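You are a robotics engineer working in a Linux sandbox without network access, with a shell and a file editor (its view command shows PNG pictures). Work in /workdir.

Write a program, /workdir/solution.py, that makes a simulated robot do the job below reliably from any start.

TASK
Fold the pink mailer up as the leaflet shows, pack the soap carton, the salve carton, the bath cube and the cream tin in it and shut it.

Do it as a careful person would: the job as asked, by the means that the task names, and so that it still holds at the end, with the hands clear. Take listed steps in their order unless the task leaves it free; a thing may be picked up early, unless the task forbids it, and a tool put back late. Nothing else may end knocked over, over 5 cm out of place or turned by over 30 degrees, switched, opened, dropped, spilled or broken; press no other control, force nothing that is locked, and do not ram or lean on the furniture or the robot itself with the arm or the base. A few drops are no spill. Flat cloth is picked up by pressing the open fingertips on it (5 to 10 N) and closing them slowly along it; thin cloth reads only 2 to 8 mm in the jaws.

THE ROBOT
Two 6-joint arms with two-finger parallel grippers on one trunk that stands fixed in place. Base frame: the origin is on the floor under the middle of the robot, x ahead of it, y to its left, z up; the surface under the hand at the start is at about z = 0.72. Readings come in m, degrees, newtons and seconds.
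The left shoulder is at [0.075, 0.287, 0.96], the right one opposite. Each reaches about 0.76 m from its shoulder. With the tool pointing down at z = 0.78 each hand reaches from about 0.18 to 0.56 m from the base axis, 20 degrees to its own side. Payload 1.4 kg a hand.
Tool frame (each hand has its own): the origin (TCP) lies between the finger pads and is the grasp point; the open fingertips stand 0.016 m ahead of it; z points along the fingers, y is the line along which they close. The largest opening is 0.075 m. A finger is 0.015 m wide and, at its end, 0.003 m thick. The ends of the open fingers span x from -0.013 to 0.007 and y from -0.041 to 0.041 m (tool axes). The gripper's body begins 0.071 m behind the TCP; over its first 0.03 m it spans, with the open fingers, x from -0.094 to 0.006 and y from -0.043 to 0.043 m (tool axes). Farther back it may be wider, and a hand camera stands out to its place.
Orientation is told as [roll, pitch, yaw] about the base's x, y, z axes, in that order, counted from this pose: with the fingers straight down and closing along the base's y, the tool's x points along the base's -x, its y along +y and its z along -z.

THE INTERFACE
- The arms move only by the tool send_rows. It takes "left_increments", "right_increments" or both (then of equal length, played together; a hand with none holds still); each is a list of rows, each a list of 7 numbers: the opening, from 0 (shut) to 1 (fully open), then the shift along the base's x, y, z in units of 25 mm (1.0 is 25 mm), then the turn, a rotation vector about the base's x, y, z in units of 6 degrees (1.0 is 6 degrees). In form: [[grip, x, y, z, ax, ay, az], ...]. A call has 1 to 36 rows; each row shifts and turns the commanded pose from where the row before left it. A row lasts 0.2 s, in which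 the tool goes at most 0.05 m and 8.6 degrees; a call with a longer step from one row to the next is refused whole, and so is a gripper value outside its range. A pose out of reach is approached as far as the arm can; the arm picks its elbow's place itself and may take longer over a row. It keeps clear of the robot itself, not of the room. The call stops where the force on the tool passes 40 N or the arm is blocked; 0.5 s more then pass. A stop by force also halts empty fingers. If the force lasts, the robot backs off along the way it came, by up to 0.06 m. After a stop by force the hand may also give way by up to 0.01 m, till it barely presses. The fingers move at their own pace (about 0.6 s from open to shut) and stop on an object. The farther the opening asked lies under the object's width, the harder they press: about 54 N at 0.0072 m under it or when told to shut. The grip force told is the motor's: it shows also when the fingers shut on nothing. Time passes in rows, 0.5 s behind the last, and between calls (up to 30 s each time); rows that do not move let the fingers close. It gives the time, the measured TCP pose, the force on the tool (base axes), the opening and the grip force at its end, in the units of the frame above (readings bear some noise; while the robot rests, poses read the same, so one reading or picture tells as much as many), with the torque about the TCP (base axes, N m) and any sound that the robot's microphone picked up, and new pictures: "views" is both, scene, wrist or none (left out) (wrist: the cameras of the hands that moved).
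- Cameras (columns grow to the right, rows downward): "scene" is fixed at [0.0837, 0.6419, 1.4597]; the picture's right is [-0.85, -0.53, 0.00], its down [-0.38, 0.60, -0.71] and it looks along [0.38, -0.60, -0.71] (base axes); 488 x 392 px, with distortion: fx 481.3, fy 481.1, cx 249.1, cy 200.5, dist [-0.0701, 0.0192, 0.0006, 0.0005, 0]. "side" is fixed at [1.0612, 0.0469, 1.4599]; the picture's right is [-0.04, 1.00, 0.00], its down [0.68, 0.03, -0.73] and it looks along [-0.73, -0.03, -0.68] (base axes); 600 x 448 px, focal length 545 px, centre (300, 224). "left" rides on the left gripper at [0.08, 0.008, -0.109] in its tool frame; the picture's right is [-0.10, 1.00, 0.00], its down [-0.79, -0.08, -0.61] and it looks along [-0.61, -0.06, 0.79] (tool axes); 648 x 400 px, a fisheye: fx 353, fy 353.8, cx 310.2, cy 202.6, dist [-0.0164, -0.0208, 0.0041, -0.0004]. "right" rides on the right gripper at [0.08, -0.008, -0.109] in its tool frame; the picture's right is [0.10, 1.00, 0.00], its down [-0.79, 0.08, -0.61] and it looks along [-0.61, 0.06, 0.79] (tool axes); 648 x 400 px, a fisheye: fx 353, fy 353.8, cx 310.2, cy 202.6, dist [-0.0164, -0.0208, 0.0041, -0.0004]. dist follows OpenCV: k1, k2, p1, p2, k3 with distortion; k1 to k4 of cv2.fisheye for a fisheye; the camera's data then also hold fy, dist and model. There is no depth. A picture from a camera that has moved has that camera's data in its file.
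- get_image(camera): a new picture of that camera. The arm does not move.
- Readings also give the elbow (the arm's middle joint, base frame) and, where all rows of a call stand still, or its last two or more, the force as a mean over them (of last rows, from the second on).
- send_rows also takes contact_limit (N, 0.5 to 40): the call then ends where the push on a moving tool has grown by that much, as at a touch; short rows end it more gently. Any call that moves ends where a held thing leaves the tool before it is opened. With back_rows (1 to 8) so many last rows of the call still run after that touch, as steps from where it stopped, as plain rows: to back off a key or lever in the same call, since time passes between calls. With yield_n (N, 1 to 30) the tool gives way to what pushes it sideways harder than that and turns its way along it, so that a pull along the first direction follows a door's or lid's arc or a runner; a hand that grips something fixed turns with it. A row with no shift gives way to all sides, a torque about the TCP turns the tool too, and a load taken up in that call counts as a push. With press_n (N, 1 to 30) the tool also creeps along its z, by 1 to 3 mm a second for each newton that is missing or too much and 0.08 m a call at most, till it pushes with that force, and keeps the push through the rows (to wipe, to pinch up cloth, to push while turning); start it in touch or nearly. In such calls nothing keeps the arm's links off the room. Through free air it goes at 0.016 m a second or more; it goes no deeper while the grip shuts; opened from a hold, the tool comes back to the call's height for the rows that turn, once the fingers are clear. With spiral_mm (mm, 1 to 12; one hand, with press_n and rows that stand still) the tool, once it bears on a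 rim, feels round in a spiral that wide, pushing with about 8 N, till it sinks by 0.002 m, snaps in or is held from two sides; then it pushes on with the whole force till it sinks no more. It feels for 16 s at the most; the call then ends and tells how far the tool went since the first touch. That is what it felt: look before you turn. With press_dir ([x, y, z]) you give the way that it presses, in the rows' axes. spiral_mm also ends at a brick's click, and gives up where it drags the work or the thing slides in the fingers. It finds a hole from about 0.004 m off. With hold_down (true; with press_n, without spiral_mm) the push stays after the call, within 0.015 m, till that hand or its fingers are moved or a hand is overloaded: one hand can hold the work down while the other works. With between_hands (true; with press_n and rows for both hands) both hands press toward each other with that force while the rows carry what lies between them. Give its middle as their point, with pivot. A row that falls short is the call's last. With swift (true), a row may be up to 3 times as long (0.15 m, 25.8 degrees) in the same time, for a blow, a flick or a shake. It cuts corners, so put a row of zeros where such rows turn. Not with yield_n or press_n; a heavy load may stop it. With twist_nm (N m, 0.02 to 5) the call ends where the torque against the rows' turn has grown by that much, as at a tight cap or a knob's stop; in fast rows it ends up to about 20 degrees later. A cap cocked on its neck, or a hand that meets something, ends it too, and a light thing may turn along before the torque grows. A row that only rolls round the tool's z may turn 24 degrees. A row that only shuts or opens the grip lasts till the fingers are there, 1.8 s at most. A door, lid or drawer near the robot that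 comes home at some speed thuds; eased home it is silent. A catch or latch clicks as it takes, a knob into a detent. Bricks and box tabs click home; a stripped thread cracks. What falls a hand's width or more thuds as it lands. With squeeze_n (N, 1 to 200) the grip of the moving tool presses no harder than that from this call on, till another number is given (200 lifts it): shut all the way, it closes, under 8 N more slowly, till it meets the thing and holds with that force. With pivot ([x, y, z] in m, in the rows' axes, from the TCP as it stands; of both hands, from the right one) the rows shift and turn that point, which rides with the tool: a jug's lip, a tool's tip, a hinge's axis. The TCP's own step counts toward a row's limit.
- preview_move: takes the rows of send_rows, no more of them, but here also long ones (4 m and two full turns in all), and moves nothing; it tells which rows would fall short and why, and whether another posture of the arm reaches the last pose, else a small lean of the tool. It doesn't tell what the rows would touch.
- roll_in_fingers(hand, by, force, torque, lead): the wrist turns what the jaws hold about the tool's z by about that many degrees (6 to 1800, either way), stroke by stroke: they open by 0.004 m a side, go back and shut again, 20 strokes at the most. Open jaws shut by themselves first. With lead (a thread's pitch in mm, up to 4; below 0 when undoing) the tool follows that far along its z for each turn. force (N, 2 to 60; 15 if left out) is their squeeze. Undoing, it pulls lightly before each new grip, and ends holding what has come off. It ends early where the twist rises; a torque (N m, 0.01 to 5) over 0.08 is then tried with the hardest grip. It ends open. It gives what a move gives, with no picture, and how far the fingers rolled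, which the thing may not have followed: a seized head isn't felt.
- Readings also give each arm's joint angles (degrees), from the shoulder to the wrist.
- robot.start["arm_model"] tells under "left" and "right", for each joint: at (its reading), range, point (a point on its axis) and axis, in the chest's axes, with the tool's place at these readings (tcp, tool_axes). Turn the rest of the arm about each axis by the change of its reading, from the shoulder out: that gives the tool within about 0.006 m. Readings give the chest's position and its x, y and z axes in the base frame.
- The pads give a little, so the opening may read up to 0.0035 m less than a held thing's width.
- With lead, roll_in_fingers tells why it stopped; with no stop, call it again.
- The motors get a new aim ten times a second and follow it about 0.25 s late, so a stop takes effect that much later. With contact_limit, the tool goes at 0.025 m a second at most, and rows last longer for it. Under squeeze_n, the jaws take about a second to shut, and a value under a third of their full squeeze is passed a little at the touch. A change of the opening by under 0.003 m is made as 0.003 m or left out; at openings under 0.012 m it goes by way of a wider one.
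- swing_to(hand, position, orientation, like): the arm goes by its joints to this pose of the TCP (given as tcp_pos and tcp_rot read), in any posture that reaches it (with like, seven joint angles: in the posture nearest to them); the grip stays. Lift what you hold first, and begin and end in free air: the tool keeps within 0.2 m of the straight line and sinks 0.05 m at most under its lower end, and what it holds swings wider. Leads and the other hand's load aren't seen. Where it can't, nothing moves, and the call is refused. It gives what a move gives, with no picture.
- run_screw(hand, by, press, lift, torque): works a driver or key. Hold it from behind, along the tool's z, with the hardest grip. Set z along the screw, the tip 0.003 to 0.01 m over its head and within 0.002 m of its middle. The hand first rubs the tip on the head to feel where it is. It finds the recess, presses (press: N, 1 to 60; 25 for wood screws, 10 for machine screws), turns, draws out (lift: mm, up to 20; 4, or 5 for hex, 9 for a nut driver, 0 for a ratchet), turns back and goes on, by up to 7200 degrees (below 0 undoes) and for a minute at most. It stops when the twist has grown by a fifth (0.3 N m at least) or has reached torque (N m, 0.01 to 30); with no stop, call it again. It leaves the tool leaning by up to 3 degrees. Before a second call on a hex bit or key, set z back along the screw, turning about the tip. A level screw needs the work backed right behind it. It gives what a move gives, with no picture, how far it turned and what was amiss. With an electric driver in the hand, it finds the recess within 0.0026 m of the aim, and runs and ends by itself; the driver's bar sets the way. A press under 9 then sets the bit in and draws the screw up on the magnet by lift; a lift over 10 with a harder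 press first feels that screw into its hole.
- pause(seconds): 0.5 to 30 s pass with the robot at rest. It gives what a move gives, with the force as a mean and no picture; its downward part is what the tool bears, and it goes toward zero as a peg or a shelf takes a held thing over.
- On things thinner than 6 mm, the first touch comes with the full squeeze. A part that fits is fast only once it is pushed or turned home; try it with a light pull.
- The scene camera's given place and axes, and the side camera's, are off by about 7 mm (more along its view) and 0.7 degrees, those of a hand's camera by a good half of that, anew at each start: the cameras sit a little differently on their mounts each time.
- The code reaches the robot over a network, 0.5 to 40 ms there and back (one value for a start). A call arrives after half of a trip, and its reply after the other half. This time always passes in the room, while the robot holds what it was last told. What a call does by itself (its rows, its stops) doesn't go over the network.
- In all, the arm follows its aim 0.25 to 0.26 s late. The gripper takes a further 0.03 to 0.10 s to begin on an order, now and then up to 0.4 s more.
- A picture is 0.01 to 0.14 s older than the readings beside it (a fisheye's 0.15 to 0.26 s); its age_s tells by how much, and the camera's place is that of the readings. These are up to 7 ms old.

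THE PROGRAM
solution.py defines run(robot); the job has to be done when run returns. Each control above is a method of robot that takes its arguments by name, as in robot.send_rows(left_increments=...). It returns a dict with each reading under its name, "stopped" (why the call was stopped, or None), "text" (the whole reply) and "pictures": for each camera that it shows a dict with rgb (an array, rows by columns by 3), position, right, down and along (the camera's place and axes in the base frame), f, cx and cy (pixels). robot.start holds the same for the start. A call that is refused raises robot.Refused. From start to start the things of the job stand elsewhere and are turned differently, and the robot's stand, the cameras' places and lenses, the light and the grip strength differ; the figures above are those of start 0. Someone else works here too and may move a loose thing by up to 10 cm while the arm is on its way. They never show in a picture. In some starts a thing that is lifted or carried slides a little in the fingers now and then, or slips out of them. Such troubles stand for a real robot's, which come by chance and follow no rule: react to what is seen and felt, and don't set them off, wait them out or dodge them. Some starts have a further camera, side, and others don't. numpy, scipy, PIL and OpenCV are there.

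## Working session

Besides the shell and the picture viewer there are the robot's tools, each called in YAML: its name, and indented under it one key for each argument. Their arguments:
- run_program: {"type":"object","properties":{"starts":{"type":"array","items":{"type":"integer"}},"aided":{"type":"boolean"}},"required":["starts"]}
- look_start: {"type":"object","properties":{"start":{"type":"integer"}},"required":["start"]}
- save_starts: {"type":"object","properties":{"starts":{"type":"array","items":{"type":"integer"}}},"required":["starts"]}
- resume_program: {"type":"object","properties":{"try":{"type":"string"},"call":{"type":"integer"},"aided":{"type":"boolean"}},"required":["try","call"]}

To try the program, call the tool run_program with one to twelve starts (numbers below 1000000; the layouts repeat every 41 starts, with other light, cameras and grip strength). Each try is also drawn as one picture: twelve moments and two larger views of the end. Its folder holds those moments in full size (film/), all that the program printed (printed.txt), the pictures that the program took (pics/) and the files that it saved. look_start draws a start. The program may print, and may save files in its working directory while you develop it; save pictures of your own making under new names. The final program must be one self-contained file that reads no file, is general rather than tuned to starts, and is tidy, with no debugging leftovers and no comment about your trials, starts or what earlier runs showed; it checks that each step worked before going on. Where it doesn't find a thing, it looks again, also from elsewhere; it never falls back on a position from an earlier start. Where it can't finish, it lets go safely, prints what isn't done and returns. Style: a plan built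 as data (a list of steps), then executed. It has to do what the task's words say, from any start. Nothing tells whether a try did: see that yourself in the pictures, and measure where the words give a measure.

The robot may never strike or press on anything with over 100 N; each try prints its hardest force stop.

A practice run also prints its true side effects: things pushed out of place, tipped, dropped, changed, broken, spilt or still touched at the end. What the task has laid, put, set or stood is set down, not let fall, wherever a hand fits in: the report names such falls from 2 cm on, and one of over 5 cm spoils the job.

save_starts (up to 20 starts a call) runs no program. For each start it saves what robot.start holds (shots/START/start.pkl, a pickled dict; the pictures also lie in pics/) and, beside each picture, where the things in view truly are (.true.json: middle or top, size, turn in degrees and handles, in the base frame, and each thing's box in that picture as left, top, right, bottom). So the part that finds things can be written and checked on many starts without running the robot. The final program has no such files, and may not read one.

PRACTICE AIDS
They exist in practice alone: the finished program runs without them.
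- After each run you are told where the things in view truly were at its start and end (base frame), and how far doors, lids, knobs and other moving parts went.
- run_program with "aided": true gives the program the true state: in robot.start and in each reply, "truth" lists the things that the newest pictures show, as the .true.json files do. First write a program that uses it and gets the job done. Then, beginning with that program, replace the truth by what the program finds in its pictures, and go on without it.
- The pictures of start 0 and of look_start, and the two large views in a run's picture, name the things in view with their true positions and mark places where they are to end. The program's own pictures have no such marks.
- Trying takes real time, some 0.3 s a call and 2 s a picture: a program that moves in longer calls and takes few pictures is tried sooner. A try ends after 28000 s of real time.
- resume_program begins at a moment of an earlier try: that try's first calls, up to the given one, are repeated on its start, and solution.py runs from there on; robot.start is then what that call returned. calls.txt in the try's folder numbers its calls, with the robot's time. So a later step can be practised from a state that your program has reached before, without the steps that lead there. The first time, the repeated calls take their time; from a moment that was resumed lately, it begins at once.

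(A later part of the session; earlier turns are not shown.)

```bash
cd /workdir/dev; cat folds.py
```

```text
from job import *

# ---------------------------------------------------------------- folding the tray


def finger(opening):
    """The end of one finger, in the hand's frame; with a negative opening, of the other."""
    return 0, opening / 2, 0


def push(force, rotation, tip):
    """Force and torque about the hand's middle for a push with one of its points."""
    return np.r_[force, np.cross(rotation @ np.asarray(tip, float), force) / 1000]


def panel(name, angles):
    return BLANK.poses(angles)[name]


def hold_down(side, x, y, rotation, force):
    side.approach(at((x, y, 28), rotation), 0)
    side.go(at((x, y, 3), rotation), load(0, 0, -force), speed=8)


def lift_off(side, x=0, z=30):
    side.go(load(), moved(side.here, x=x, z=z))


def prise_up(side, edge, y, span, roll):
    """Lifts a flat flap: one finger pins the card behind its crease while the other grips its edge and rolls it up."""
    anchor, level = (edge - span, y, CARD), math.degrees(CARD / span)

    def stand(lean, pin, toe):
        rotation = tilted(0, lean)
        return (at(anchor, rotation, finger(span)), None,
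                push(-pin * Z, rotation, finger(span)) + push(-toe * Z, rotation, finger(-span)))

    start = stand(level, 0, 0)[0]
    side.approach(moved(start, z=30), min(OPEN, span + 13), confirm=True)
    side.go(moved(start, z=8), start, stand(level, 4, 4), speed=6, wait=1)
    side.go(jaws(span), wait=3)
    side.go(stand(level, 22, 5), wait=1)
    side.go(jaws(span - 8), wait=4, squeeze_n=10)
    side.go(stand(level, 22, 2.5), stand(level, 22, 0),
            *(stand(-angle, 22, -min(2, angle / 2.5)) for angle in (0, 2, 5, *np.linspace(9, roll, 4))), wait=2)
    top, _, pin = stand(-roll, 17.6, 0)
    side.go((None, min(OPEN, span + 14), pin), (moved(top, x=4), None, ()),
            at(np.add(anchor, (4, 0, 45)), tilted(), finger(span)), squeeze_n=200)


# For each wall: the hand's slant on the ear, how far along it and at what angle it is taken, where and how the other
# hand holds the blank meanwhile, and the crank's way as (wall's angle, ear's angle, upward push).
CRANKS = {
    'back': (28, 32, 66, (60, 0, tilted(0, 25, 0), 10),
             ((15, 55, 1), (30, 48, 1), (60, 28, 0), (90, 0, -1), (110, -15, -3), (125, -24, -4), (140, -30, -5))),
    'front': (43, 24, 60, (55, -15, tilted(90, 25, -10), 8),
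              ((30, 42, 0), (60, 30, 0), (75, 15, 0), (90, -8, -1), (105, -25, -3), (120, -30, -4), (142, -36, -5))),
}


def raise_wall(side, wall):
    """Takes the wall by its ear and cranks it well past upright, so that it stands when it springs back."""
    slant, along, taken, holder, way = CRANKS[wall]
    s, ear, rest, fork = (1 if wall == 'back' else -1), wall + ' ear', side.angle(wall), 36

    def on_ear(bend, fold, slant=slant, along=along, height=41, opening=0, lag=0):
        rotation = turn(-Y * lag) @ turn(Z * s * slant) @ tilted(0, 90)
        return panel('right ' + ear, {wall: bend, 'right ' + ear: fold}) @ at(
            (95 + along, s * (54 + height), 0 if opening else CARD / 2), rotation, finger(-opening))

    def under(x, y, z):
        return panel(wall, {wall: rest}) @ at((x, s * y, z), turn(Z * s * 10) @ tilted(0, 52), finger(-fork))

    if side.angle(ear) < 10 and rest < 8:
        prise_up(side, 145, s * 76, 64, 29)
        side.expect({ear: 15})
    side.approach(under(160, 88, 14), fork, confirm=True)
    hold_down(side.other, *holder)
    side.go(under(150, 87, 5.5), under(135, 85, 5.5), speed=6)
    side.go(*(on_ear(rest, fold, slant * share, 38, 36, fork, lag) for fold, lag, share in
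              ((30, 15, 0.45), (45, 10, 0.7), (taken, 4, 1))), on_ear(rest, taken, opening=fork), speed=6)
    side.go(*((on_ear(rest, taken, opening=fork * share), fork * share) for share in (0.75, 0.5, 0.25, 0)), wait=3)
    side.expect({ear: taken})
    side.job.require(side.hand.width > 1.2, f'the {ear} is not in the fingers')
    lift_off(side.other, x=10, z=20)
    side.job.stand_back(side.other.hand)
    way = [(on_ear(bend, fold), None, (0, 0, force)) for bend, fold, force in way if bend > rest + 10]
    side.go(*way, speed=6)
    side.job.pause(6)
    side.go(*way[-2:-4:-1], (way[-4][0], None, ()), speed=8)
    side.go(jaws(24), jaws(24), drawn_back(side.here, 50), speed=10)
    side.expect({wall: 70, ear: -3})


# The way of the shut fingers behind each ear: its angle; how far along it, up it and off it they are; their lean.
SWEEPS = {
    'back': ((0, 66, 28, 20, 0, 55, -5), (0, 35, 28, 20, 0, 55, -5), (25, 33, 26, 13, 0, 50, -20),
             (50, 35, 22, 6, 0, 45, -27), (90, 41, 17, 4, 0, 32, -38), (125, 42, 16, 5, 0, 25, -42),
             (160, 42, 16, 5, 0, 10, -45)),
    'front': ((0, 66, 26, 22, -45, 32, -20), (0, 34, 26, 22, -45, 32, -20), (45, 38, 22, 6, -30, 36, -25),
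              (90, 42, 16, 4, -10, 38, -20), (125, 42, 16, 6, 0, 35, -15), (160, 42, 16, 7, 0, 28, -6)),
}


def fold_ears(side):
    """Sweeps both ears of one side far in, so that they spring back to a right angle."""
    hold_down(side.other, 140, 0, tilted(60, 20, -10), 14)
    for wall, sweep in SWEEPS.items():
        s, ear, way = (1 if wall == 'back' else -1), wall + ' ear', []
        if wall == 'front' or side.angle(ear) < 40:
            for fold, along, height, off, *lean in sweep:
                pose = panel('right ' + ear, {wall: side.angle(wall), 'right ' + ear: fold})
                way.append((at(carry(pose, (95 + along, s * (54 + height), -off)), tilted(*lean)), 0,
                            pose[:3, 2] * 0.8 * (fold > 30)))
            side.approach(way[0][0], 0, confirm=wall == 'back')
            side.go(*way[1:], speed=8, wait=1)
            side.go((way[-2][0], 0, ()), way[-3][0], moved(way[-3][0], x=25), moved(way[-3][0], x=50, z=25), speed=12)
            side.expect({ear: 82})
    lift_off(side.other)


def start_side_wall(side):
    prise_up(side, 222.3, -26, 58.5, 35)
    side.expect({'top': 2, 'inner': 14})


def on_inner(outer, top, inner, along, y=0, off=0):
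    """The inner wall's pose for these angles, and a point on its outer face."""
    pose = panel('right inner', {'right outer': outer, 'right top': top, 'right inner': inner})
    return pose, carry(pose, (163 + along, y, -off))


def clasp(side, confirm=False):
    """Takes hold of a finished side wall."""
    rotation = tilted(0, 0, -28)
    side.approach(at((95, -32, 80), rotation), 30, confirm)
    side.go(at((95, -12, 40), rotation), (at((95, -12, 39), rotation), 0), wait=3, speed=10, squeeze_n=20)
    side.go(load(0, 0, -12))


def unclasp(side):
    side.go(load(), (moved(side.here, z=1), 30), moved(side.here, y=-22, z=43), squeeze_n=200, speed=12)


def stand_up_side(side):
    """Gets a finger under the side's end and swings the side upright; it springs back about half way."""
    fork = 36

    def under(point, out, back):
        return at(point, tilted(0, out, back), finger(-fork))

    def behind(outer, bend, out, back, along=44, off=0):
        return under(on_inner(outer, bend, bend, along, 0, off)[1], out, back)

    side.approach(under((235, 0, 14), 50, -8), fork, confirm=True)
    if side.other.angle('outer') < 80:
        hold_down(side.other, 55, 0, tilted(20, 15, -24), 14)
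    side.go(under((225, 0, 5), 50, -8), under((212, 0, 5), 50, -8), speed=6)
    side.go(behind(6, 10, 50, -8), behind(25, 11, 50, -10), behind(50, 10, 45, -15), behind(75, 10, 40, -20),
            behind(90, 14, 35, -25), speed=8)
    side.go(behind(70, 10, 35, -25), behind(40, 9, 45, -15), behind(40, 9, 45, -15, 75, 10), speed=10)
    side.expect({'outer': 42, 'top': 1, 'inner': 16})


def clamped(outer, top, force=0, along=4):
    """The waypoint with the fingers on both faces of the inner wall, their ends that far from the top crease."""
    pose = panel('right top', {'right outer': outer, 'right top': top})
    grip = at((156.3 + along, -34, CARD / 2), turn(Y * 90) @ tilted(0, 0, -30))
    return pose @ grip, None, turn(-Y * outer) @ Z * force


def crease_top(side):
    """Clamps the inner crease flat and bends the stiffer top crease alone, past a right angle."""
    rest, bend = side.angle('outer'), side.angle('top') + side.angle('inner') / 2
    side.approach(clamped(rest, bend, along=76)[0], 50)
    side.go(clamped(rest, bend, along=14), speed=10)
    side.go(clamped(rest, bend), speed=4, wait=1)
    side.go(jaws(0), wait=5, squeeze_n=200)
    side.job.require(1.2 < side.hand.width < 4.5, 'the side is not in the fingers')
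    side.go(clamped(40, 45, -2.5), clamped(18, 85, -4), clamped(4, 111, -4.5), speed=6)
    side.job.pause(4)
    side.go(clamped(20, 88, -1), clamped(48, 58, 1.5), speed=6)
    side.go((clamped(38, 60)[0], 30, ()), clamped(30, 62, along=76), speed=8)
    side.expect({'outer': 24, 'top': 55, 'inner': 12})


FLANK, SLOPE = (-22, 0, -18), tilted(-90, 44, 0)


def bear_on_ears(side):
    """Holds the mailer down with the flanks of the open fingers on this side's ears; the back ear is taken higher up."""
    back, front = (carry(panel('right back ear', {'back': side.angle(wall), 'right back ear': 90}), (95 + along, 124 - 0.56 * along, 0))[1]
                   for wall, along in (('back', 28), ('front', 32)))
    y, opening = (back - front) / 2, min(74, back + front - 12)
    side.approach(at((99, y, 78), SLOPE, FLANK), opening, confirm=True)
    side.go(at((99, y, 60), SLOPE, FLANK), (None, None, push(-13 * Z, SLOPE, FLANK)), speed=6, wait=1)


def gather(side, opening, wait=1):
    """Leads the ears with the fingers that bear on them: the nearer these are, the farther in lean front and back wall."""
    side.go((at((97, 0, 46 + opening / 5), SLOPE, FLANK), opening), speed=1, wait=wait)
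    side.expect({'front': 89, 'back': 90})


def tuck_ears(side):
    """Pushes both ears in, so that they do not stand over the flat side."""
    rotation = tilted(-90, 35, 0)
    side.approach(at((135, 0, 38), rotation), 44)
    side.go(at((84, 0, 34), rotation), speed=8, wait=1)
    side.go(at((135, 0, 42), rotation), speed=14)
    side.expect({'front ear': 88, 'back ear': 88})


PALM = (6, 0, -80)


def raked(out):
    """A hand that leans far along a side wall, and by that much out over it."""
    return turn(Y * out) @ tilted(0, 0, -47)


def astride(x, z, out=0):
    """The hand's pose across a side wall."""
    return at((x, 26, z), raked(out))


def on_wall(outer, top, inner, along, out, force, off=0):
    """The waypoint with one fingertip on the inner wall and the other behind the outer wall, at these angles."""
    point, across = on_inner(outer, top, inner, along, 26, off)[1], turn(Y * out) @ X
    face = panel('right outer', {'right outer': outer})
    opening = min(44, (point - face[:3, 3]) @ face[:3, 2] / max(0.1, -across @ face[:3, 2]))
    return at(point, raked(out), finger(opening)), opening, force


def push_up_side(side):
    """Pushes the outer wall upright from behind; it springs back about half way."""
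    def behind(outer, off=3, along=47):
        return at(carry(panel('right outer', {'right outer': outer}), (98.3 + along, -10, -off)),
                  tilted(0, 60 - outer / 3, -20))

    rest = max(15, side.angle('outer'))
    side.approach(behind(rest, 7, 85), 0)
    side.go(behind(rest, 6), *((behind(outer), 0, turn(-Y * outer) @ Z * 2) for outer in (rest + 15, 70, 94)), speed=6, wait=3)
    side.go((behind(70), 0, ()), behind(40, 6), behind(40, 6, 85), speed=10)
    side.expect({'outer': 50})


def lean_in(side):
    """Brings the side nearly upright, so that it has passed the lid's wing."""
    rest, top, inner = map(side.angle, ('outer', 'top', 'inner'))
    side.approach(*on_wall(rest, top, inner, 18, 42, (), off=16)[:2])
    side.go(on_wall(rest + 2, top + 2, inner, 18, 42, ()), on_wall(76, top + 12, inner + 4, 22, 40, (-1.5, 0, -1)), speed=5)


def roll_in(side, gathering):
    """Leads the inner wall over the ears and down between the front and the back wall, which get more room if it sticks."""
    leaning, level = side.here, on_wall(89, 82, 25, 24, 30, (-1, 0, -3))
    for opening in (34, 39, 45):
        if gathering:
            gather(side.other, opening, wait=2)
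        side.go(level, speed=4, wait=1)
        if side.actual[2, 3] < level[0][2, 3] + 5.5:
            break
        side.go((leaning, None, (-1.5, 0, 0)), speed=4)
    side.go(on_wall(89, 90, 42, 30, 12, (-1.5, 0, -2.5)), speed=4)
    side.job.require(side.actual[2, 3] < 49, 'the inner wall does not go down')
    side.expect({'top': 60, 'inner': 35})


def squeeze(side):
    """Slides down on both faces of the double wall and squeezes it shut."""
    side.go((astride(83, 27, 2), 36, (-1.5, 0, -2)), (astride(84, 16, -4), 34), speed=4, wait=1)
    side.go((astride(90, 16, -4), 22, (-1.5, 0, -1)), (astride(95, 16, 5), 0, (-1, 0, 0)), wait=4, speed=2, squeeze_n=200)
    for _ in range(3):
        if side.hand.width > 11.5:
            side.go(*(astride(95, 16, out) for out in (10, -4, 10, 3)), wait=1, speed=3)
    side.job.require(6 < side.hand.width < 11.5, 'the side wall does not close')


def press_tabs(side, clicks, gathering):
    """Bears on the fold with the palm till the tabs click; the fingers, gripping askew, keep them over their slots."""
    def bearing(z, down, opening):
        return astride(middle, z, -7), opening, push(-down * Z, raked(-7), PALM)

    for grip in (8, 11, 14):
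        middle = side.actual[0, 3] - 2
        side.go(bearing(17, 3, 17), wait=1, speed=4)
        side.go(bearing(16, 4, 0), wait=5, squeeze_n=grip)
        side.go(bearing(12, 10, 0), bearing(11, 22, 0), speed=2, wait=3)
        if gathering and side.job.body.clicks < clicks + 2:
            gather(side.other, 18, wait=2)
        side.go(bearing(11, 22, 17), wait=3, squeeze_n=200)
        if side.job.body.clicks >= clicks + 2:
            break
        side.go(bearing(17, 2, 17), (astride(middle + 2, 16), 0, ()), speed=4, wait=3)
    side.job.require(side.job.body.clicks > clicks, 'the tabs do not click')
    side.expect({'outer': 90, 'top': 90, 'inner': 90})
    side.go(bearing(11, 2, 18), (astride(middle + 2, 16), 26, ()), speed=3)
    side.go(moved(astride(middle + 2, 80), y=-25), speed=10)


def fold_side(side):
    """Makes one double side wall, while the other hand keeps the tray square and in its place."""
    job, other, second = side.job, side.other, side.other.angle('outer') > 80
    if side.angle('outer') < 20 and side.angle('top') + side.angle('inner') < 8:
        start_side_wall(side)
    if side.angle('top') > 30:
        job.survey({side.crease('outer'): 90, side.crease('inner'): 110})
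    if second:
        clasp(other, confirm=True)
    if side.angle('top') < 30:
        if second:
            tuck_ears(side)
        stand_up_side(side)
        job.look([side.hand], {side.crease('outer'): SPRUNG_BACK})
        job.require(side.angle('outer') > 22, 'the side has not come up')
        crease_top(side)
        push_up_side(side)
        if not second:
            lift_off(other, z=70)
    elif side.angle('outer') < 44:
        push_up_side(side)
    clicks = job.body.clicks
    if not second:
        bear_on_ears(other)
    if side.angle('outer') > 75:
        side.approach(moved(astride(88, 80), y=-25), 36)
    else:
        lean_in(side)
        if not second:
            gather(other, 27)
        roll_in(side, not second)
    if not second:
        gather(other, 22)
    squeeze(side)
    press_tabs(side, clicks, not second)
    if second:
        unclasp(other)
        side.expect({'front': 89.5, 'back': 90})
    else:
        lift_off(other, x=10, z=35)


# ---------------------------------------------------------------- shutting the lid
# With the back wall upright, the lid's frame is the mailer's, turned about the lid's crease.


def lid_at(angle):
    return about((0, 54, 59.05), X * angle)


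def on_wing(lid, x, y, z=108, out=72, opening=0):
    """The hand's pose across the lid's edge; the lower the lid is, the nearer to its end, to pass over the side wall."""
    return lid_at(lid) @ at((x, y, z + np.interp(lid, (20, 50), (0, 23))), tilted(90, out, 0), finger(opening))


def hold_lid(side):
    """Pinches the lid across its flat wing."""
    lid = side.angle('lid')
    side.approach(on_wing(lid, 155, 54, 112, 68), 34, confirm=True)
    side.go(on_wing(lid, 66, 54, 94, 68), speed=10)
    side.go((on_wing(lid, 65, 54, 94, 68), 0), wait=4, squeeze_n=40)
    side.job.require(side.hand.width > 1.2, 'the lid is not in the fingers')


def fold_wing(side):
    """Sweeps the wing round with one finger and pinches it flat on the lid; the hand keeps holding both."""
    lid, opening = side.angle('lid'), 42
    swing = [(38, 18)] + [(39 * math.cos(a) + 4 * math.sin(a), 4 * math.cos(a) - 39 * math.sin(a))
                          for a in np.radians([15, 35, 60, 85, 105, 122])]
    way = [on_wing(lid, 87 + x, 54 + y, 112, opening=opening) for x, y in swing]
    side.approach(moved(way[0], x=22), opening)
    side.go(way[0])
    side.track(way[1:])
    side.go((on_wing(lid, 66, 51), 0, ()), speed=3, wait=4, squeeze_n=40)
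    side.expect({'wing': 172})
    side.job.require(side.hand.width > 3.5, 'the wing is not folded')


def release_wing(side, lid):
    side.go((on_wing(lid, 72, 44), 28, ()), (on_wing(lid, 88, 42), 36), on_wing(lid, 130, 42),
            speed=5, squeeze_n=200)
    side.expect({'wing': 100})


def on_tuck(lid, tuck, along, back, opening, force=0, off=0):
    """The waypoint with the front finger on the tuck, that far from its crease."""
    pose = panel('tuck', {'back': 90, 'lid': lid, 'tuck': tuck})
    return at(carry(pose, (25, 216.2 + along, -off)), tilted(90, 0, -back), finger(opening)), opening, pose[:3, 2] * force


def wedge(lid, back, push, across=0, tuck=120, along=29):
    """The waypoint with the tuck's crease between the fingers, which push toward the lid's crease and across that."""
    front, rear = math.radians(180 - tuck - lid + back), math.radians(lid - back)
    opening = along * math.cos(front) * (math.tan(rear) + math.tan(front)) + 3
    return *on_tuck(lid, tuck, along, back, opening)[:2], lid_at(lid + 8)[:3, :3] @ (0, -across, -push)


def on_lid(lid, back, off, opening=72):
    """Pose and opening with the rear finger on the lid, that far from its end."""
    return at(carry(lid_at(lid), (25, 55.35, 163.5 - off)), tilted(90, 0, -back), finger(-opening)), opening


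def fold_tuck(side, lid):
    """Sweeps the tuck down onto the wings, harder where it does not yield. Tells whether it sits between the fingers."""
    def behind(tuck, force, off=2, along=43):
        return on_tuck(lid + 2, tuck, along - tuck / 14, lid + 2 - tuck / 18, opening, force, off)

    reached, force, opening = side.angle('tuck'), 3, 52
    side.approach(behind(reached - 8, 0, 20, 66)[0], opening)
    side.go(behind(reached - 8, 0, 20), behind(reached, 1), speed=10)
    side.other.go(load(0, 2.5, -3))
    while reached < 96 and force < 13:
        side.go(behind(min(reached + 25, 112), force), speed=7)
        _, y, z = carry(inverse(lid_at(lid + 2)) @ side.actual, finger(opening))
        before, reached = reached, math.degrees(math.atan2(54 - y, z - 163.5))
        force += 1.5 * (reached < before + 11)
    side.other.go(load())
    for force in (8, 10, 12):
        side.go(wedge(lid, lid - 4, force, 1.5), speed=4, wait=2)
        short = (inverse(side.here) @ side.actual)[2, 3]
        if short > -1.5:
            break
    side.go(wedge(lid, lid - 4, 5.5, 1))
    return abs(short) < 7.5


def fold_wings(side):
    """Folds both wings in; the other hand goes on holding the lid and its wing."""
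    job, other, rest = side.job, side.other, min(55, side.angle('lid'))
    side.expect({'lid': rest})
    first = other.angle('wing') < 30
    if first:
        hold_lid(other)
        fold_wing(side)
        grip = other.here
        other.go((grip, 34, ()), drawn_back(grip, 25), moved(drawn_back(grip, 25), x=70, z=15),
                 speed=10, wait=1, squeeze_n=200)
        job.look([other.hand])
    fold_wing(other)
    if first:
        release_wing(side, rest)
    other.go(on_wing(max(17, rest), 66, 51), speed=5, wait=1)
    side.expect({'lid': max(15, rest)})


BACKSTOP = tilted(0, 54, 5)


def lead_tuck_in(side):
    """Folds the tuck and leads it in behind the front wall, while the other hand backs the tray."""
    job, other = side.job, side.other
    for tries in range(1, 4):
        job.look([side.hand], {'lid': 60, 'tuck': 90} if tries > 1 else {'lid': 60})
        rest = side.angle('lid')
        if fold_tuck(side, rest):
            break
        side.go((side.here, 60, ()), drawn_back(side.here, 85), speed=8)
        side.approach(on_wing(rest, 190, 54, 112), 42)
        job.require(tries < 3, 'the tuck does not fold')
    side.expect({'tuck': 116})
    release_wing(other, rest)
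    other.go(moved(other.here, x=32, y=28))
    other.approach(at((45, 78, 48), BACKSTOP), 0)
    other.go(at((-2, 70, 40), BACKSTOP), at((-4, 61, 40), BACKSTOP), speed=6)
    side.expect({'lid': 45, 'tuck': 60})
    for lid, back in ((28, 17), (45, 25), (58, 30), (64, 33), (70, 36), (74, 37), (78, 38), (82, 38)):
        if lid == 45:
            other.go(load(0, -2, 0))
        if rest < lid <= 70 or lid > 70 and side.actual[2, 3] > 81:
            side.go(wedge(lid, back, 6.5, 1.5), speed=5)
    other.go(load())
    side.go((*on_lid(72, 25, 26, 50), (0, 0, -3)), (*on_lid(76, 15, 24), (0, 0, -4)), speed=4, wait=1)


def shut_lid(side):
    """Folds the wings and the tuck in, unless they are in, and presses the lid down."""
    job, other, ajar = side.job, side.other, side.angle('lid') > 68
    if ajar:
        side.approach(*on_lid(side.angle('lid') - 18, 12, 24))
    else:
        fold_wings(side)
        lead_tuck_in(side)
    for lid, force in ((84, 5), (90, 12)):
        side.go((*on_lid(lid, 11, 24), (0, 0, -force)), speed=4, wait=1)
    job.pause(25 if ajar else 8)
    side.go(load(), on_lid(60, 10, 24)[0], speed=4)
    side.go(moved(side.here, z=45), speed=12)
    if not ajar:
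        other.go(at((10, 72, 42), BACKSTOP), at((45, 78, 48), BACKSTOP), speed=8)
    side.expect({'lid': 90, 'tuck': 88})
    job.look([side.hand], {'lid': 100})
    if side.angle('lid') < 68:
        side.expect({'tuck': 50})
        job.look([side.hand], {'lid': 100, 'tuck': 100})
```

```bash
cd /workdir/dev; cat body.py
```

```text
from kin import *
from scipy.spatial import cKDTree
from scipy.spatial.distance import cdist

# ---------------------------------------------------------------- moving the hands
# Poses are those of the point between the fingers' ends, with the tool's axes, in
# the world: the base's frame, raised to the table.

HANDS = ('left', 'right')
TABLE = frame(origin=(0, 0, 720))
TIPS = frame(origin=(0, 0, 15.5))
OPEN = 75.0
TRUNK = np.array([155.0, 131.0])
ARM_BALLS = 21
STIFFNESS = np.array([78.0, 78.0, 78.0, 10.0, 10.0, 10.0])
FRICTION = np.array([0.25, 0.76, 0.28, 0.15, 0.34, 0.35])


FINGER = np.array([(0, -6, 6, 2.5), (15, -19, 7, 5), (35, -37, 8, 10), (50, -53, 9, 17), (63, -84, 10, 28)], float)


class Trouble(Exception):
    """A step did not go as planned."""


def block(*spans, step=14.0):
    """Points on the faces of a box."""
    axes = [np.linspace(a, b, math.ceil((b - a) / step) + 1) for a, b in spans]
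    grid = np.stack(np.meshgrid(*axes), -1).reshape(-1, 3)
    return grid[np.any([(grid[:, i] == a) | (grid[:, i] == b) for i, (a, b) in enumerate(spans)], 0)]


def finger_points(opening):
    points = []
    for depth in (0, 7, 15, 25, 35, 43, 50, 57, 63):
        low, high, thick = (np.interp(depth, FINGER[:, 0], FINGER[:, i]) for i in (1, 2, 3))
        for x in np.linspace(low, high, 3 + depth // 15):
            points += [(x, s * (opening / 2 + y), -depth) for s in (1, -1) for y in (0, thick)]
    return np.array(points)


@functools.lru_cache(maxsize=None)
def hand_shape(opening, side):
    """Balls (x, y, z, radius) that stand for the gripper, in the frame of its tips."""
    wide = 30 + opening / 2
    points = np.concatenate([finger_points(opening), block((-94, 10), (-wide, wide), (-80, -68), step=20),
                             block((-94, 6), (-43, 43), (-102, -80), step=20)])
    balls = [(-44, 0, -depth, 31) for depth in (120, 140, 160, 185)] + [(-80, 0, -112, 18), (86, -8 * side, -138, 19)]
    balls += [(x, -8 * side, -138, 7) for x in range(-10, 70, 10)]
    return np.concatenate([np.c_[points, np.zeros(len(points))], balls])


def gap(first, second):
    return (cdist(first[:, :3], second[:, :3]) - first[:, 3:] - second[:, 3]).min()


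class Hand:
    """One arm with what is known of its errors, and what it was last told."""

    burden, aim_is_sure, trim = None, True, 0.0

    def __init__(self, name, start):
        self.name = name
        self.side = 1 if name == 'right' else -1
        self.arm = Arm(start['arm_model'][name], np.array(start['chest position']))
        self.mount = inverse(tool_pose(start, name) @ TIPS) @ camera_pose(start['pictures'][name])
        self.way = np.zeros(6)
        self.force = np.zeros(6)
        self.set_errors(np.zeros(18))
        self.read(start)
        self.aim = tool_pose(start, name)
        self.goal, self.opening = self.pose, min(OPEN, self.width)
        self.wanted = self.joints

    def set_errors(self, errors):
        """Offsets of the joints, of the camera on the hand and of the arm's foot: six numbers each."""
        self.errors = errors
        self.offsets = errors[:6] * [0, 1, 1, 1, 1, 1]
        foot = frame(origin=self.arm.points[0])
        self.base = inverse(TABLE) @ foot @ nudge(errors[12:]) @ inverse(foot)
        self.camera = self.mount @ nudge(errors[6:12])

    def read(self, reply):
        self.joints = self.arm.joints(tool_pose(reply, self.name))
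        self.width = 1000 * reply[self.name + '_grip_width']

    def pose_at(self, joints):
        return self.base @ self.arm.chain(joints + self.offsets)[0] @ TIPS

    @property
    def pose(self):
        return self.pose_at(self.joints)

    @property
    def lag(self):
        return np.linalg.norm((self.pose - self.goal)[:3, 3])

    @property
    def grip(self):
        return min(1.0, max(0.0, float(self.opening) / OPEN))

    @property
    def holds(self):
        return self.width > (self.burden.width - 6 if self.burden else 1.2)

    def joints_for(self, pose):
        joints = self.arm.joints(inverse(self.base) @ pose @ inverse(TIPS))
        return None if joints is None else joints - self.offsets

    def margin(self, pose):
        return self.arm.margin(self.joints_for(pose))

    def spare(self, pose, opening):
        """How far the arm keeps from its limits (degrees) and from the robot's body (mm), whichever is less."""
        margin = self.margin(pose) - 1
        return margin if margin < -10 else min(margin, self.body_gap(self.shape(pose, opening)))

    def reaches(self, pose, opening, spare=0):
        return self.spare(pose, opening) >= spare

    def body_gap(self, shape):
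        """What is left of the room that the robot keeps between the arm and its trunk, and the hand and its shoulder."""
        beyond, hand = shape[:, [0, 2]] - TRUNK, shape[:-ARM_BALLS]
        trunk = np.linalg.norm(np.maximum(beyond, 0), axis=1) + np.minimum(beyond.max(1), 0) - shape[:, 3]
        shoulder = cdist(carry(self.base, self.arm.points[:2]), hand[:, :3]) - hand[:, 3]
        return min(trunk.min() - 12, shoulder.min() - 70)

    def shape(self, pose, opening):
        """Balls that stand for the hand and its arm, in the world."""
        hand = hand_shape(2 * round(float(opening) / 2), self.side)
        tool, points, axes = self.arm.chain(self.joints_for(pose) + self.offsets)
        _, shoulder, elbow, wrist, yoke, _ = carry(self.base, points)
        centre = carry(self.base @ tool, self.arm.centre)
        links = [np.c_[np.linspace(shoulder, elbow, 8), np.full(8, 36)], np.c_[np.linspace(elbow, wrist, 9), np.full(9, 36)],
                 [(*wrist, 45), (*(centre + 65 * unit(yoke - centre)), 37), (*(wrist + centre) / 2, 36)],
                 [(*pose[:3, 3], self.burden.radius if self.burden else 0)]]
        return np.concatenate([np.c_[carry(pose, hand[:, :3]), hand[:, 3]], *links])

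    def levers(self, joints):
        """The joints' torques for a unit push of the tips along, and a unit twist about, each of the world's axes."""
        tool, points, axes = self.arm.chain(joints)
        return np.c_[np.cross(axes, (tool @ TIPS)[:3, 3] - points) / 1000, axes]

    def lacking(self):
        """The further push at the tips that would make up for the joints' lag."""
        give = np.degrees(self.levers(self.joints)[:, :3] / STIFFNESS[:, None])
        return np.linalg.solve(give.T @ give + 0.004 * np.eye(3), give.T @ (self.wanted - self.joints))

    def take_up_lag(self):
        """Leads the joints from now on by what they have fallen short."""
        self.trim = np.clip(self.trim + 0.9 * (self.wanted - self.joints), -1.5, 1.5)

    def aim_for(self, pose, opening, force):
        """What to tell the arm to bring the tips to a pose and push there: led ahead by the joints' friction and give."""
        joints = self.joints_for(pose)
        self.way = np.clip(self.way + (joints - self.wanted) / 0.03, -1, 1)
        lead = self.trim + FRICTION * self.way + np.degrees(self.levers(joints) @ force / STIFFNESS)
        self.wanted, self.goal, self.opening, self.force = joints, pose, opening, force
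        return self.arm.chain(joints + lead)[0], self.grip

    def step_to(self, aim):
        """The shift and turn to a new aim, in the units of a row."""
        step = np.r_[(aim - self.aim)[:3, 3] / 25, turn_of(aim[:3, :3] @ self.aim[:3, :3].T) / 6]
        self.aim = aim
        return step


class Body:
    """Both hands."""

    def __init__(self, robot):
        self.robot = robot
        self.hands = {name: Hand(name, robot.start) for name in HANDS}
        self.left, self.right = self.hands.values()
        self.reply, self.clicks, self.draw = robot.start, 0, np.random.default_rng(0)

    def lay_out(self, paths, speed):
        """Cuts paths of (pose, opening, force) into steps of one row, the same number for each hand."""
        steps = {hand: [(hand.goal, hand.opening, hand.force)] for hand in paths}
        for index in range(max(map(len, paths.values()))):
            legs, count = {}, 1
            for hand, path in paths.items():
                begin = steps[hand][-1]
                point = path[index] if index < len(path) else begin
                point = point if isinstance(point, tuple) else (point,)
                end = tuple(old if new is None else np.asarray(new, float)
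                            for old, new in zip(begin, point + (None, None)))
                far = np.linalg.norm((end[0] - begin[0])[:3, 3]) / speed
                round_ = np.linalg.norm(turn_of(end[0][:3, :3] @ begin[0][:3, :3].T)) / min(8.0, 2 + speed / 4)
                count = max(count, math.ceil(max(far, round_, np.linalg.norm((end[2] - begin[2]) * [1, 1, 1, 5, 5, 5]) / 4)))
                legs[hand] = begin, end
            for hand, (begin, end) in legs.items():
                for share in np.arange(1, count + 1) / count:
                    steps[hand].append((blend(begin[0], end[0], share), begin[1] + share * (end[1] - begin[1]),
                                        begin[2] + share * (end[2] - begin[2])))
        return {hand: list_[1:] for hand, list_ in steps.items()}

    def check(self, steps):
        """Raises where a hand would not reach, or the arms would meet."""
        for hand, list_ in steps.items():
            least = min(0, hand.spare(hand.goal, hand.opening) - 0.5)
            for pose, opening, _ in list_:
                if not hand.reaches(pose, opening, least):
                    raise Trouble(f'the {hand.name} hand cannot reach {pose[:3, 3].round()}')
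        shapes = {hand: hand.shape(hand.goal, hand.opening) for hand in self.hands.values()}
        least = min(8.0, gap(*shapes.values()) - 1)
        for index in range(len(next(iter(steps.values())))):
            shapes.update({hand: hand.shape(*list_[index][:2]) for hand, list_ in steps.items()})
            if gap(*shapes.values()) < least:
                raise Trouble('the arms would meet')

    def move(self, paths, speed=30.0, wait=0, **options):
        steps = self.lay_out(paths, speed)
        self.check(steps)
        aims = [{hand: hand.aim_for(*step) for hand, step in zip(steps, together)} for together in zip(*steps.values())]
        aims += aims[-1:] * wait
        idle = {hand: (hand.aim, hand.grip) for hand in self.hands.values() if hand not in paths}
        for _ in range(6):
            aims = self.play(aims, options)
            if not aims:
                return
            if idle:
                self.play([idle], {})
        raise Trouble('the fingers keep catching on something')

    def play(self, aims, options):
        """Sends the aims as rows. Gives those that are left if the fingers' loss of a passing touch has stopped them."""
        rows = []
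        for index, together in enumerate(aims):
            new = {hand: (grip, hand.step_to(aim)) for hand, (aim, grip) in together.items()}
            parts = math.ceil(max(max(np.linalg.norm(step[:3]) / 1.95, np.linalg.norm(step[3:]) / 1.4, 1e-9)
                                  for _, step in new.values()))
            rows += [(index, {hand: [grip, *(step / parts).tolist()] for hand, (grip, step) in new.items()})] * parts
        for first in range(0, len(rows), 36):
            call, before = rows[first:first + 36], self.reply
            reply = self.robot.send_rows(views='none', **options,
                                         **{hand.name + '_increments': [row[hand] for _, row in call] for hand in aims[0]})
            self.take(reply)
            if reply['stopped'] or any('out of reach' in key for key in reply):
                halted = list(self.hands.values() if reply['stopped'] else aims[0])
                for hand in halted:
                    hand.aim, hand.aim_is_sure = tool_pose(reply if hand in aims[0] else before, hand.name), False
                lost = re.search(r'row (\d+) \((left|right) hand.*held thing left', str(reply['stopped']))
                if lost:
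                    index, hand = call[min(int(lost[1]), len(call)) - 1][0], self.hands[lost[2]]
                    if aims[index].get(hand, (None, hand.grip))[1] > 0 or hand.holds:
                        return aims[index:]
                for hand in halted:
                    hand.goal, hand.wanted, hand.force = hand.pose, hand.joints, np.zeros(6)
                raise Trouble(f'a move was stopped: {reply["stopped"] or "out of reach"}')
        return []

    def renew_aim(self, hand):
        """Rows count from the robot's own aim, which a stop leaves a little uncertain; a swing on the spot sets it anew."""
        angles = Rotation.from_matrix(hand.aim[:3, :3] @ DOWN).as_euler('xyz', degrees=True)
        with contextlib.suppress(self.robot.Refused):
            self.take(self.robot.swing_to(hand=hand.name, position=(hand.aim[:3, 3] / 1000).tolist(),
                                          orientation=angles.tolist(), like=list(self.reply[hand.name + '_joint angles'])))
            hand.aim_is_sure = True

    def route(self, hand, poses):
        """Poses along a way through these, on which the joints turn evenly; None where one is out of reach."""
        if min(map(hand.margin, poses[1:])) < 1:
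            return None
        way = []
        for a, b in zip(poses, poses[1:]):
            first, last = hand.joints_for(a), hand.joints_for(b)
            count = math.ceil(max(np.linalg.norm((b - a)[:3, 3]) / 30, np.abs(last - first).max() / 6, 1e-9))
            way += [hand.pose_at(first + share * (last - first)) for share in np.arange(1, count + 1) / count] + [b]
        return way

    def room(self, hand, pose, opening, things):
        """How far the hand and its arm keep from the things, the table, the trunk and the other arm."""
        shape = hand.shape(pose, opening)
        other = self.left if hand is self.right else self.right
        near = things.query(shape[:, :3], distance_upper_bound=100)[0]
        return min((near - shape[:, 3]).min(), (shape[:, 2] - shape[:, 3]).min(), hand.body_gap(shape), pose[0, 3] - TRUNK[0] - 15,
                   gap(shape, other.shape(other.goal, other.opening)) - 6)

    def find_way(self, hand, pose, opening, points):
        """A clear way to a pose: straight, over the top, or round by poses drawn at random."""
        def raised(base, height, aside=0):
            return frame(base[:3, :3], [base[0, 3], base[1, 3] - hand.side * aside, max(height, base[2, 3])])

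        def detours():
            yield []
            for aside in (0, 60, 120):
                for height in (70, 110, 150, 200):
                    yield [raised(here, height, aside), raised(pose, height, aside)]
            for _ in range(150):
                yield [frame(turn(draw.normal(0, 12, 3)) @ end[:3, :3], end[:3, 3] + draw.normal([-30, -40 * hand.side, 60], 45))
                       for end in (here, pose)]

        if hand.margin(pose) < 1:
            raise Trouble(f'the {hand.name} hand cannot reach {pose[:3, 3].round()}')
        here, things, draw = hand.goal, cKDTree(points), self.draw
        ends = [(end, self.room(hand, end, opening, things) - 1.5) for end in (here, pose)]
        for between in detours():
            way = self.route(hand, [here, *between, pose])
            if way and all(self.room(hand, step, opening, things) >= min(
                    18, *(room + np.linalg.norm((step - end)[:3, 3]) / 8 for end, room in ends))
                    for step in way[len(way) // 2::4] + way):
                return way
        raise Trouble(f'no clear way for the {hand.name} hand to {pose[:3, 3].round()}')

    def take(self, reply):
        self.reply = reply
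        self.clicks += str(reply.get('heard')).count('click')
        for hand in self.hands.values():
            hand.read(reply)
```

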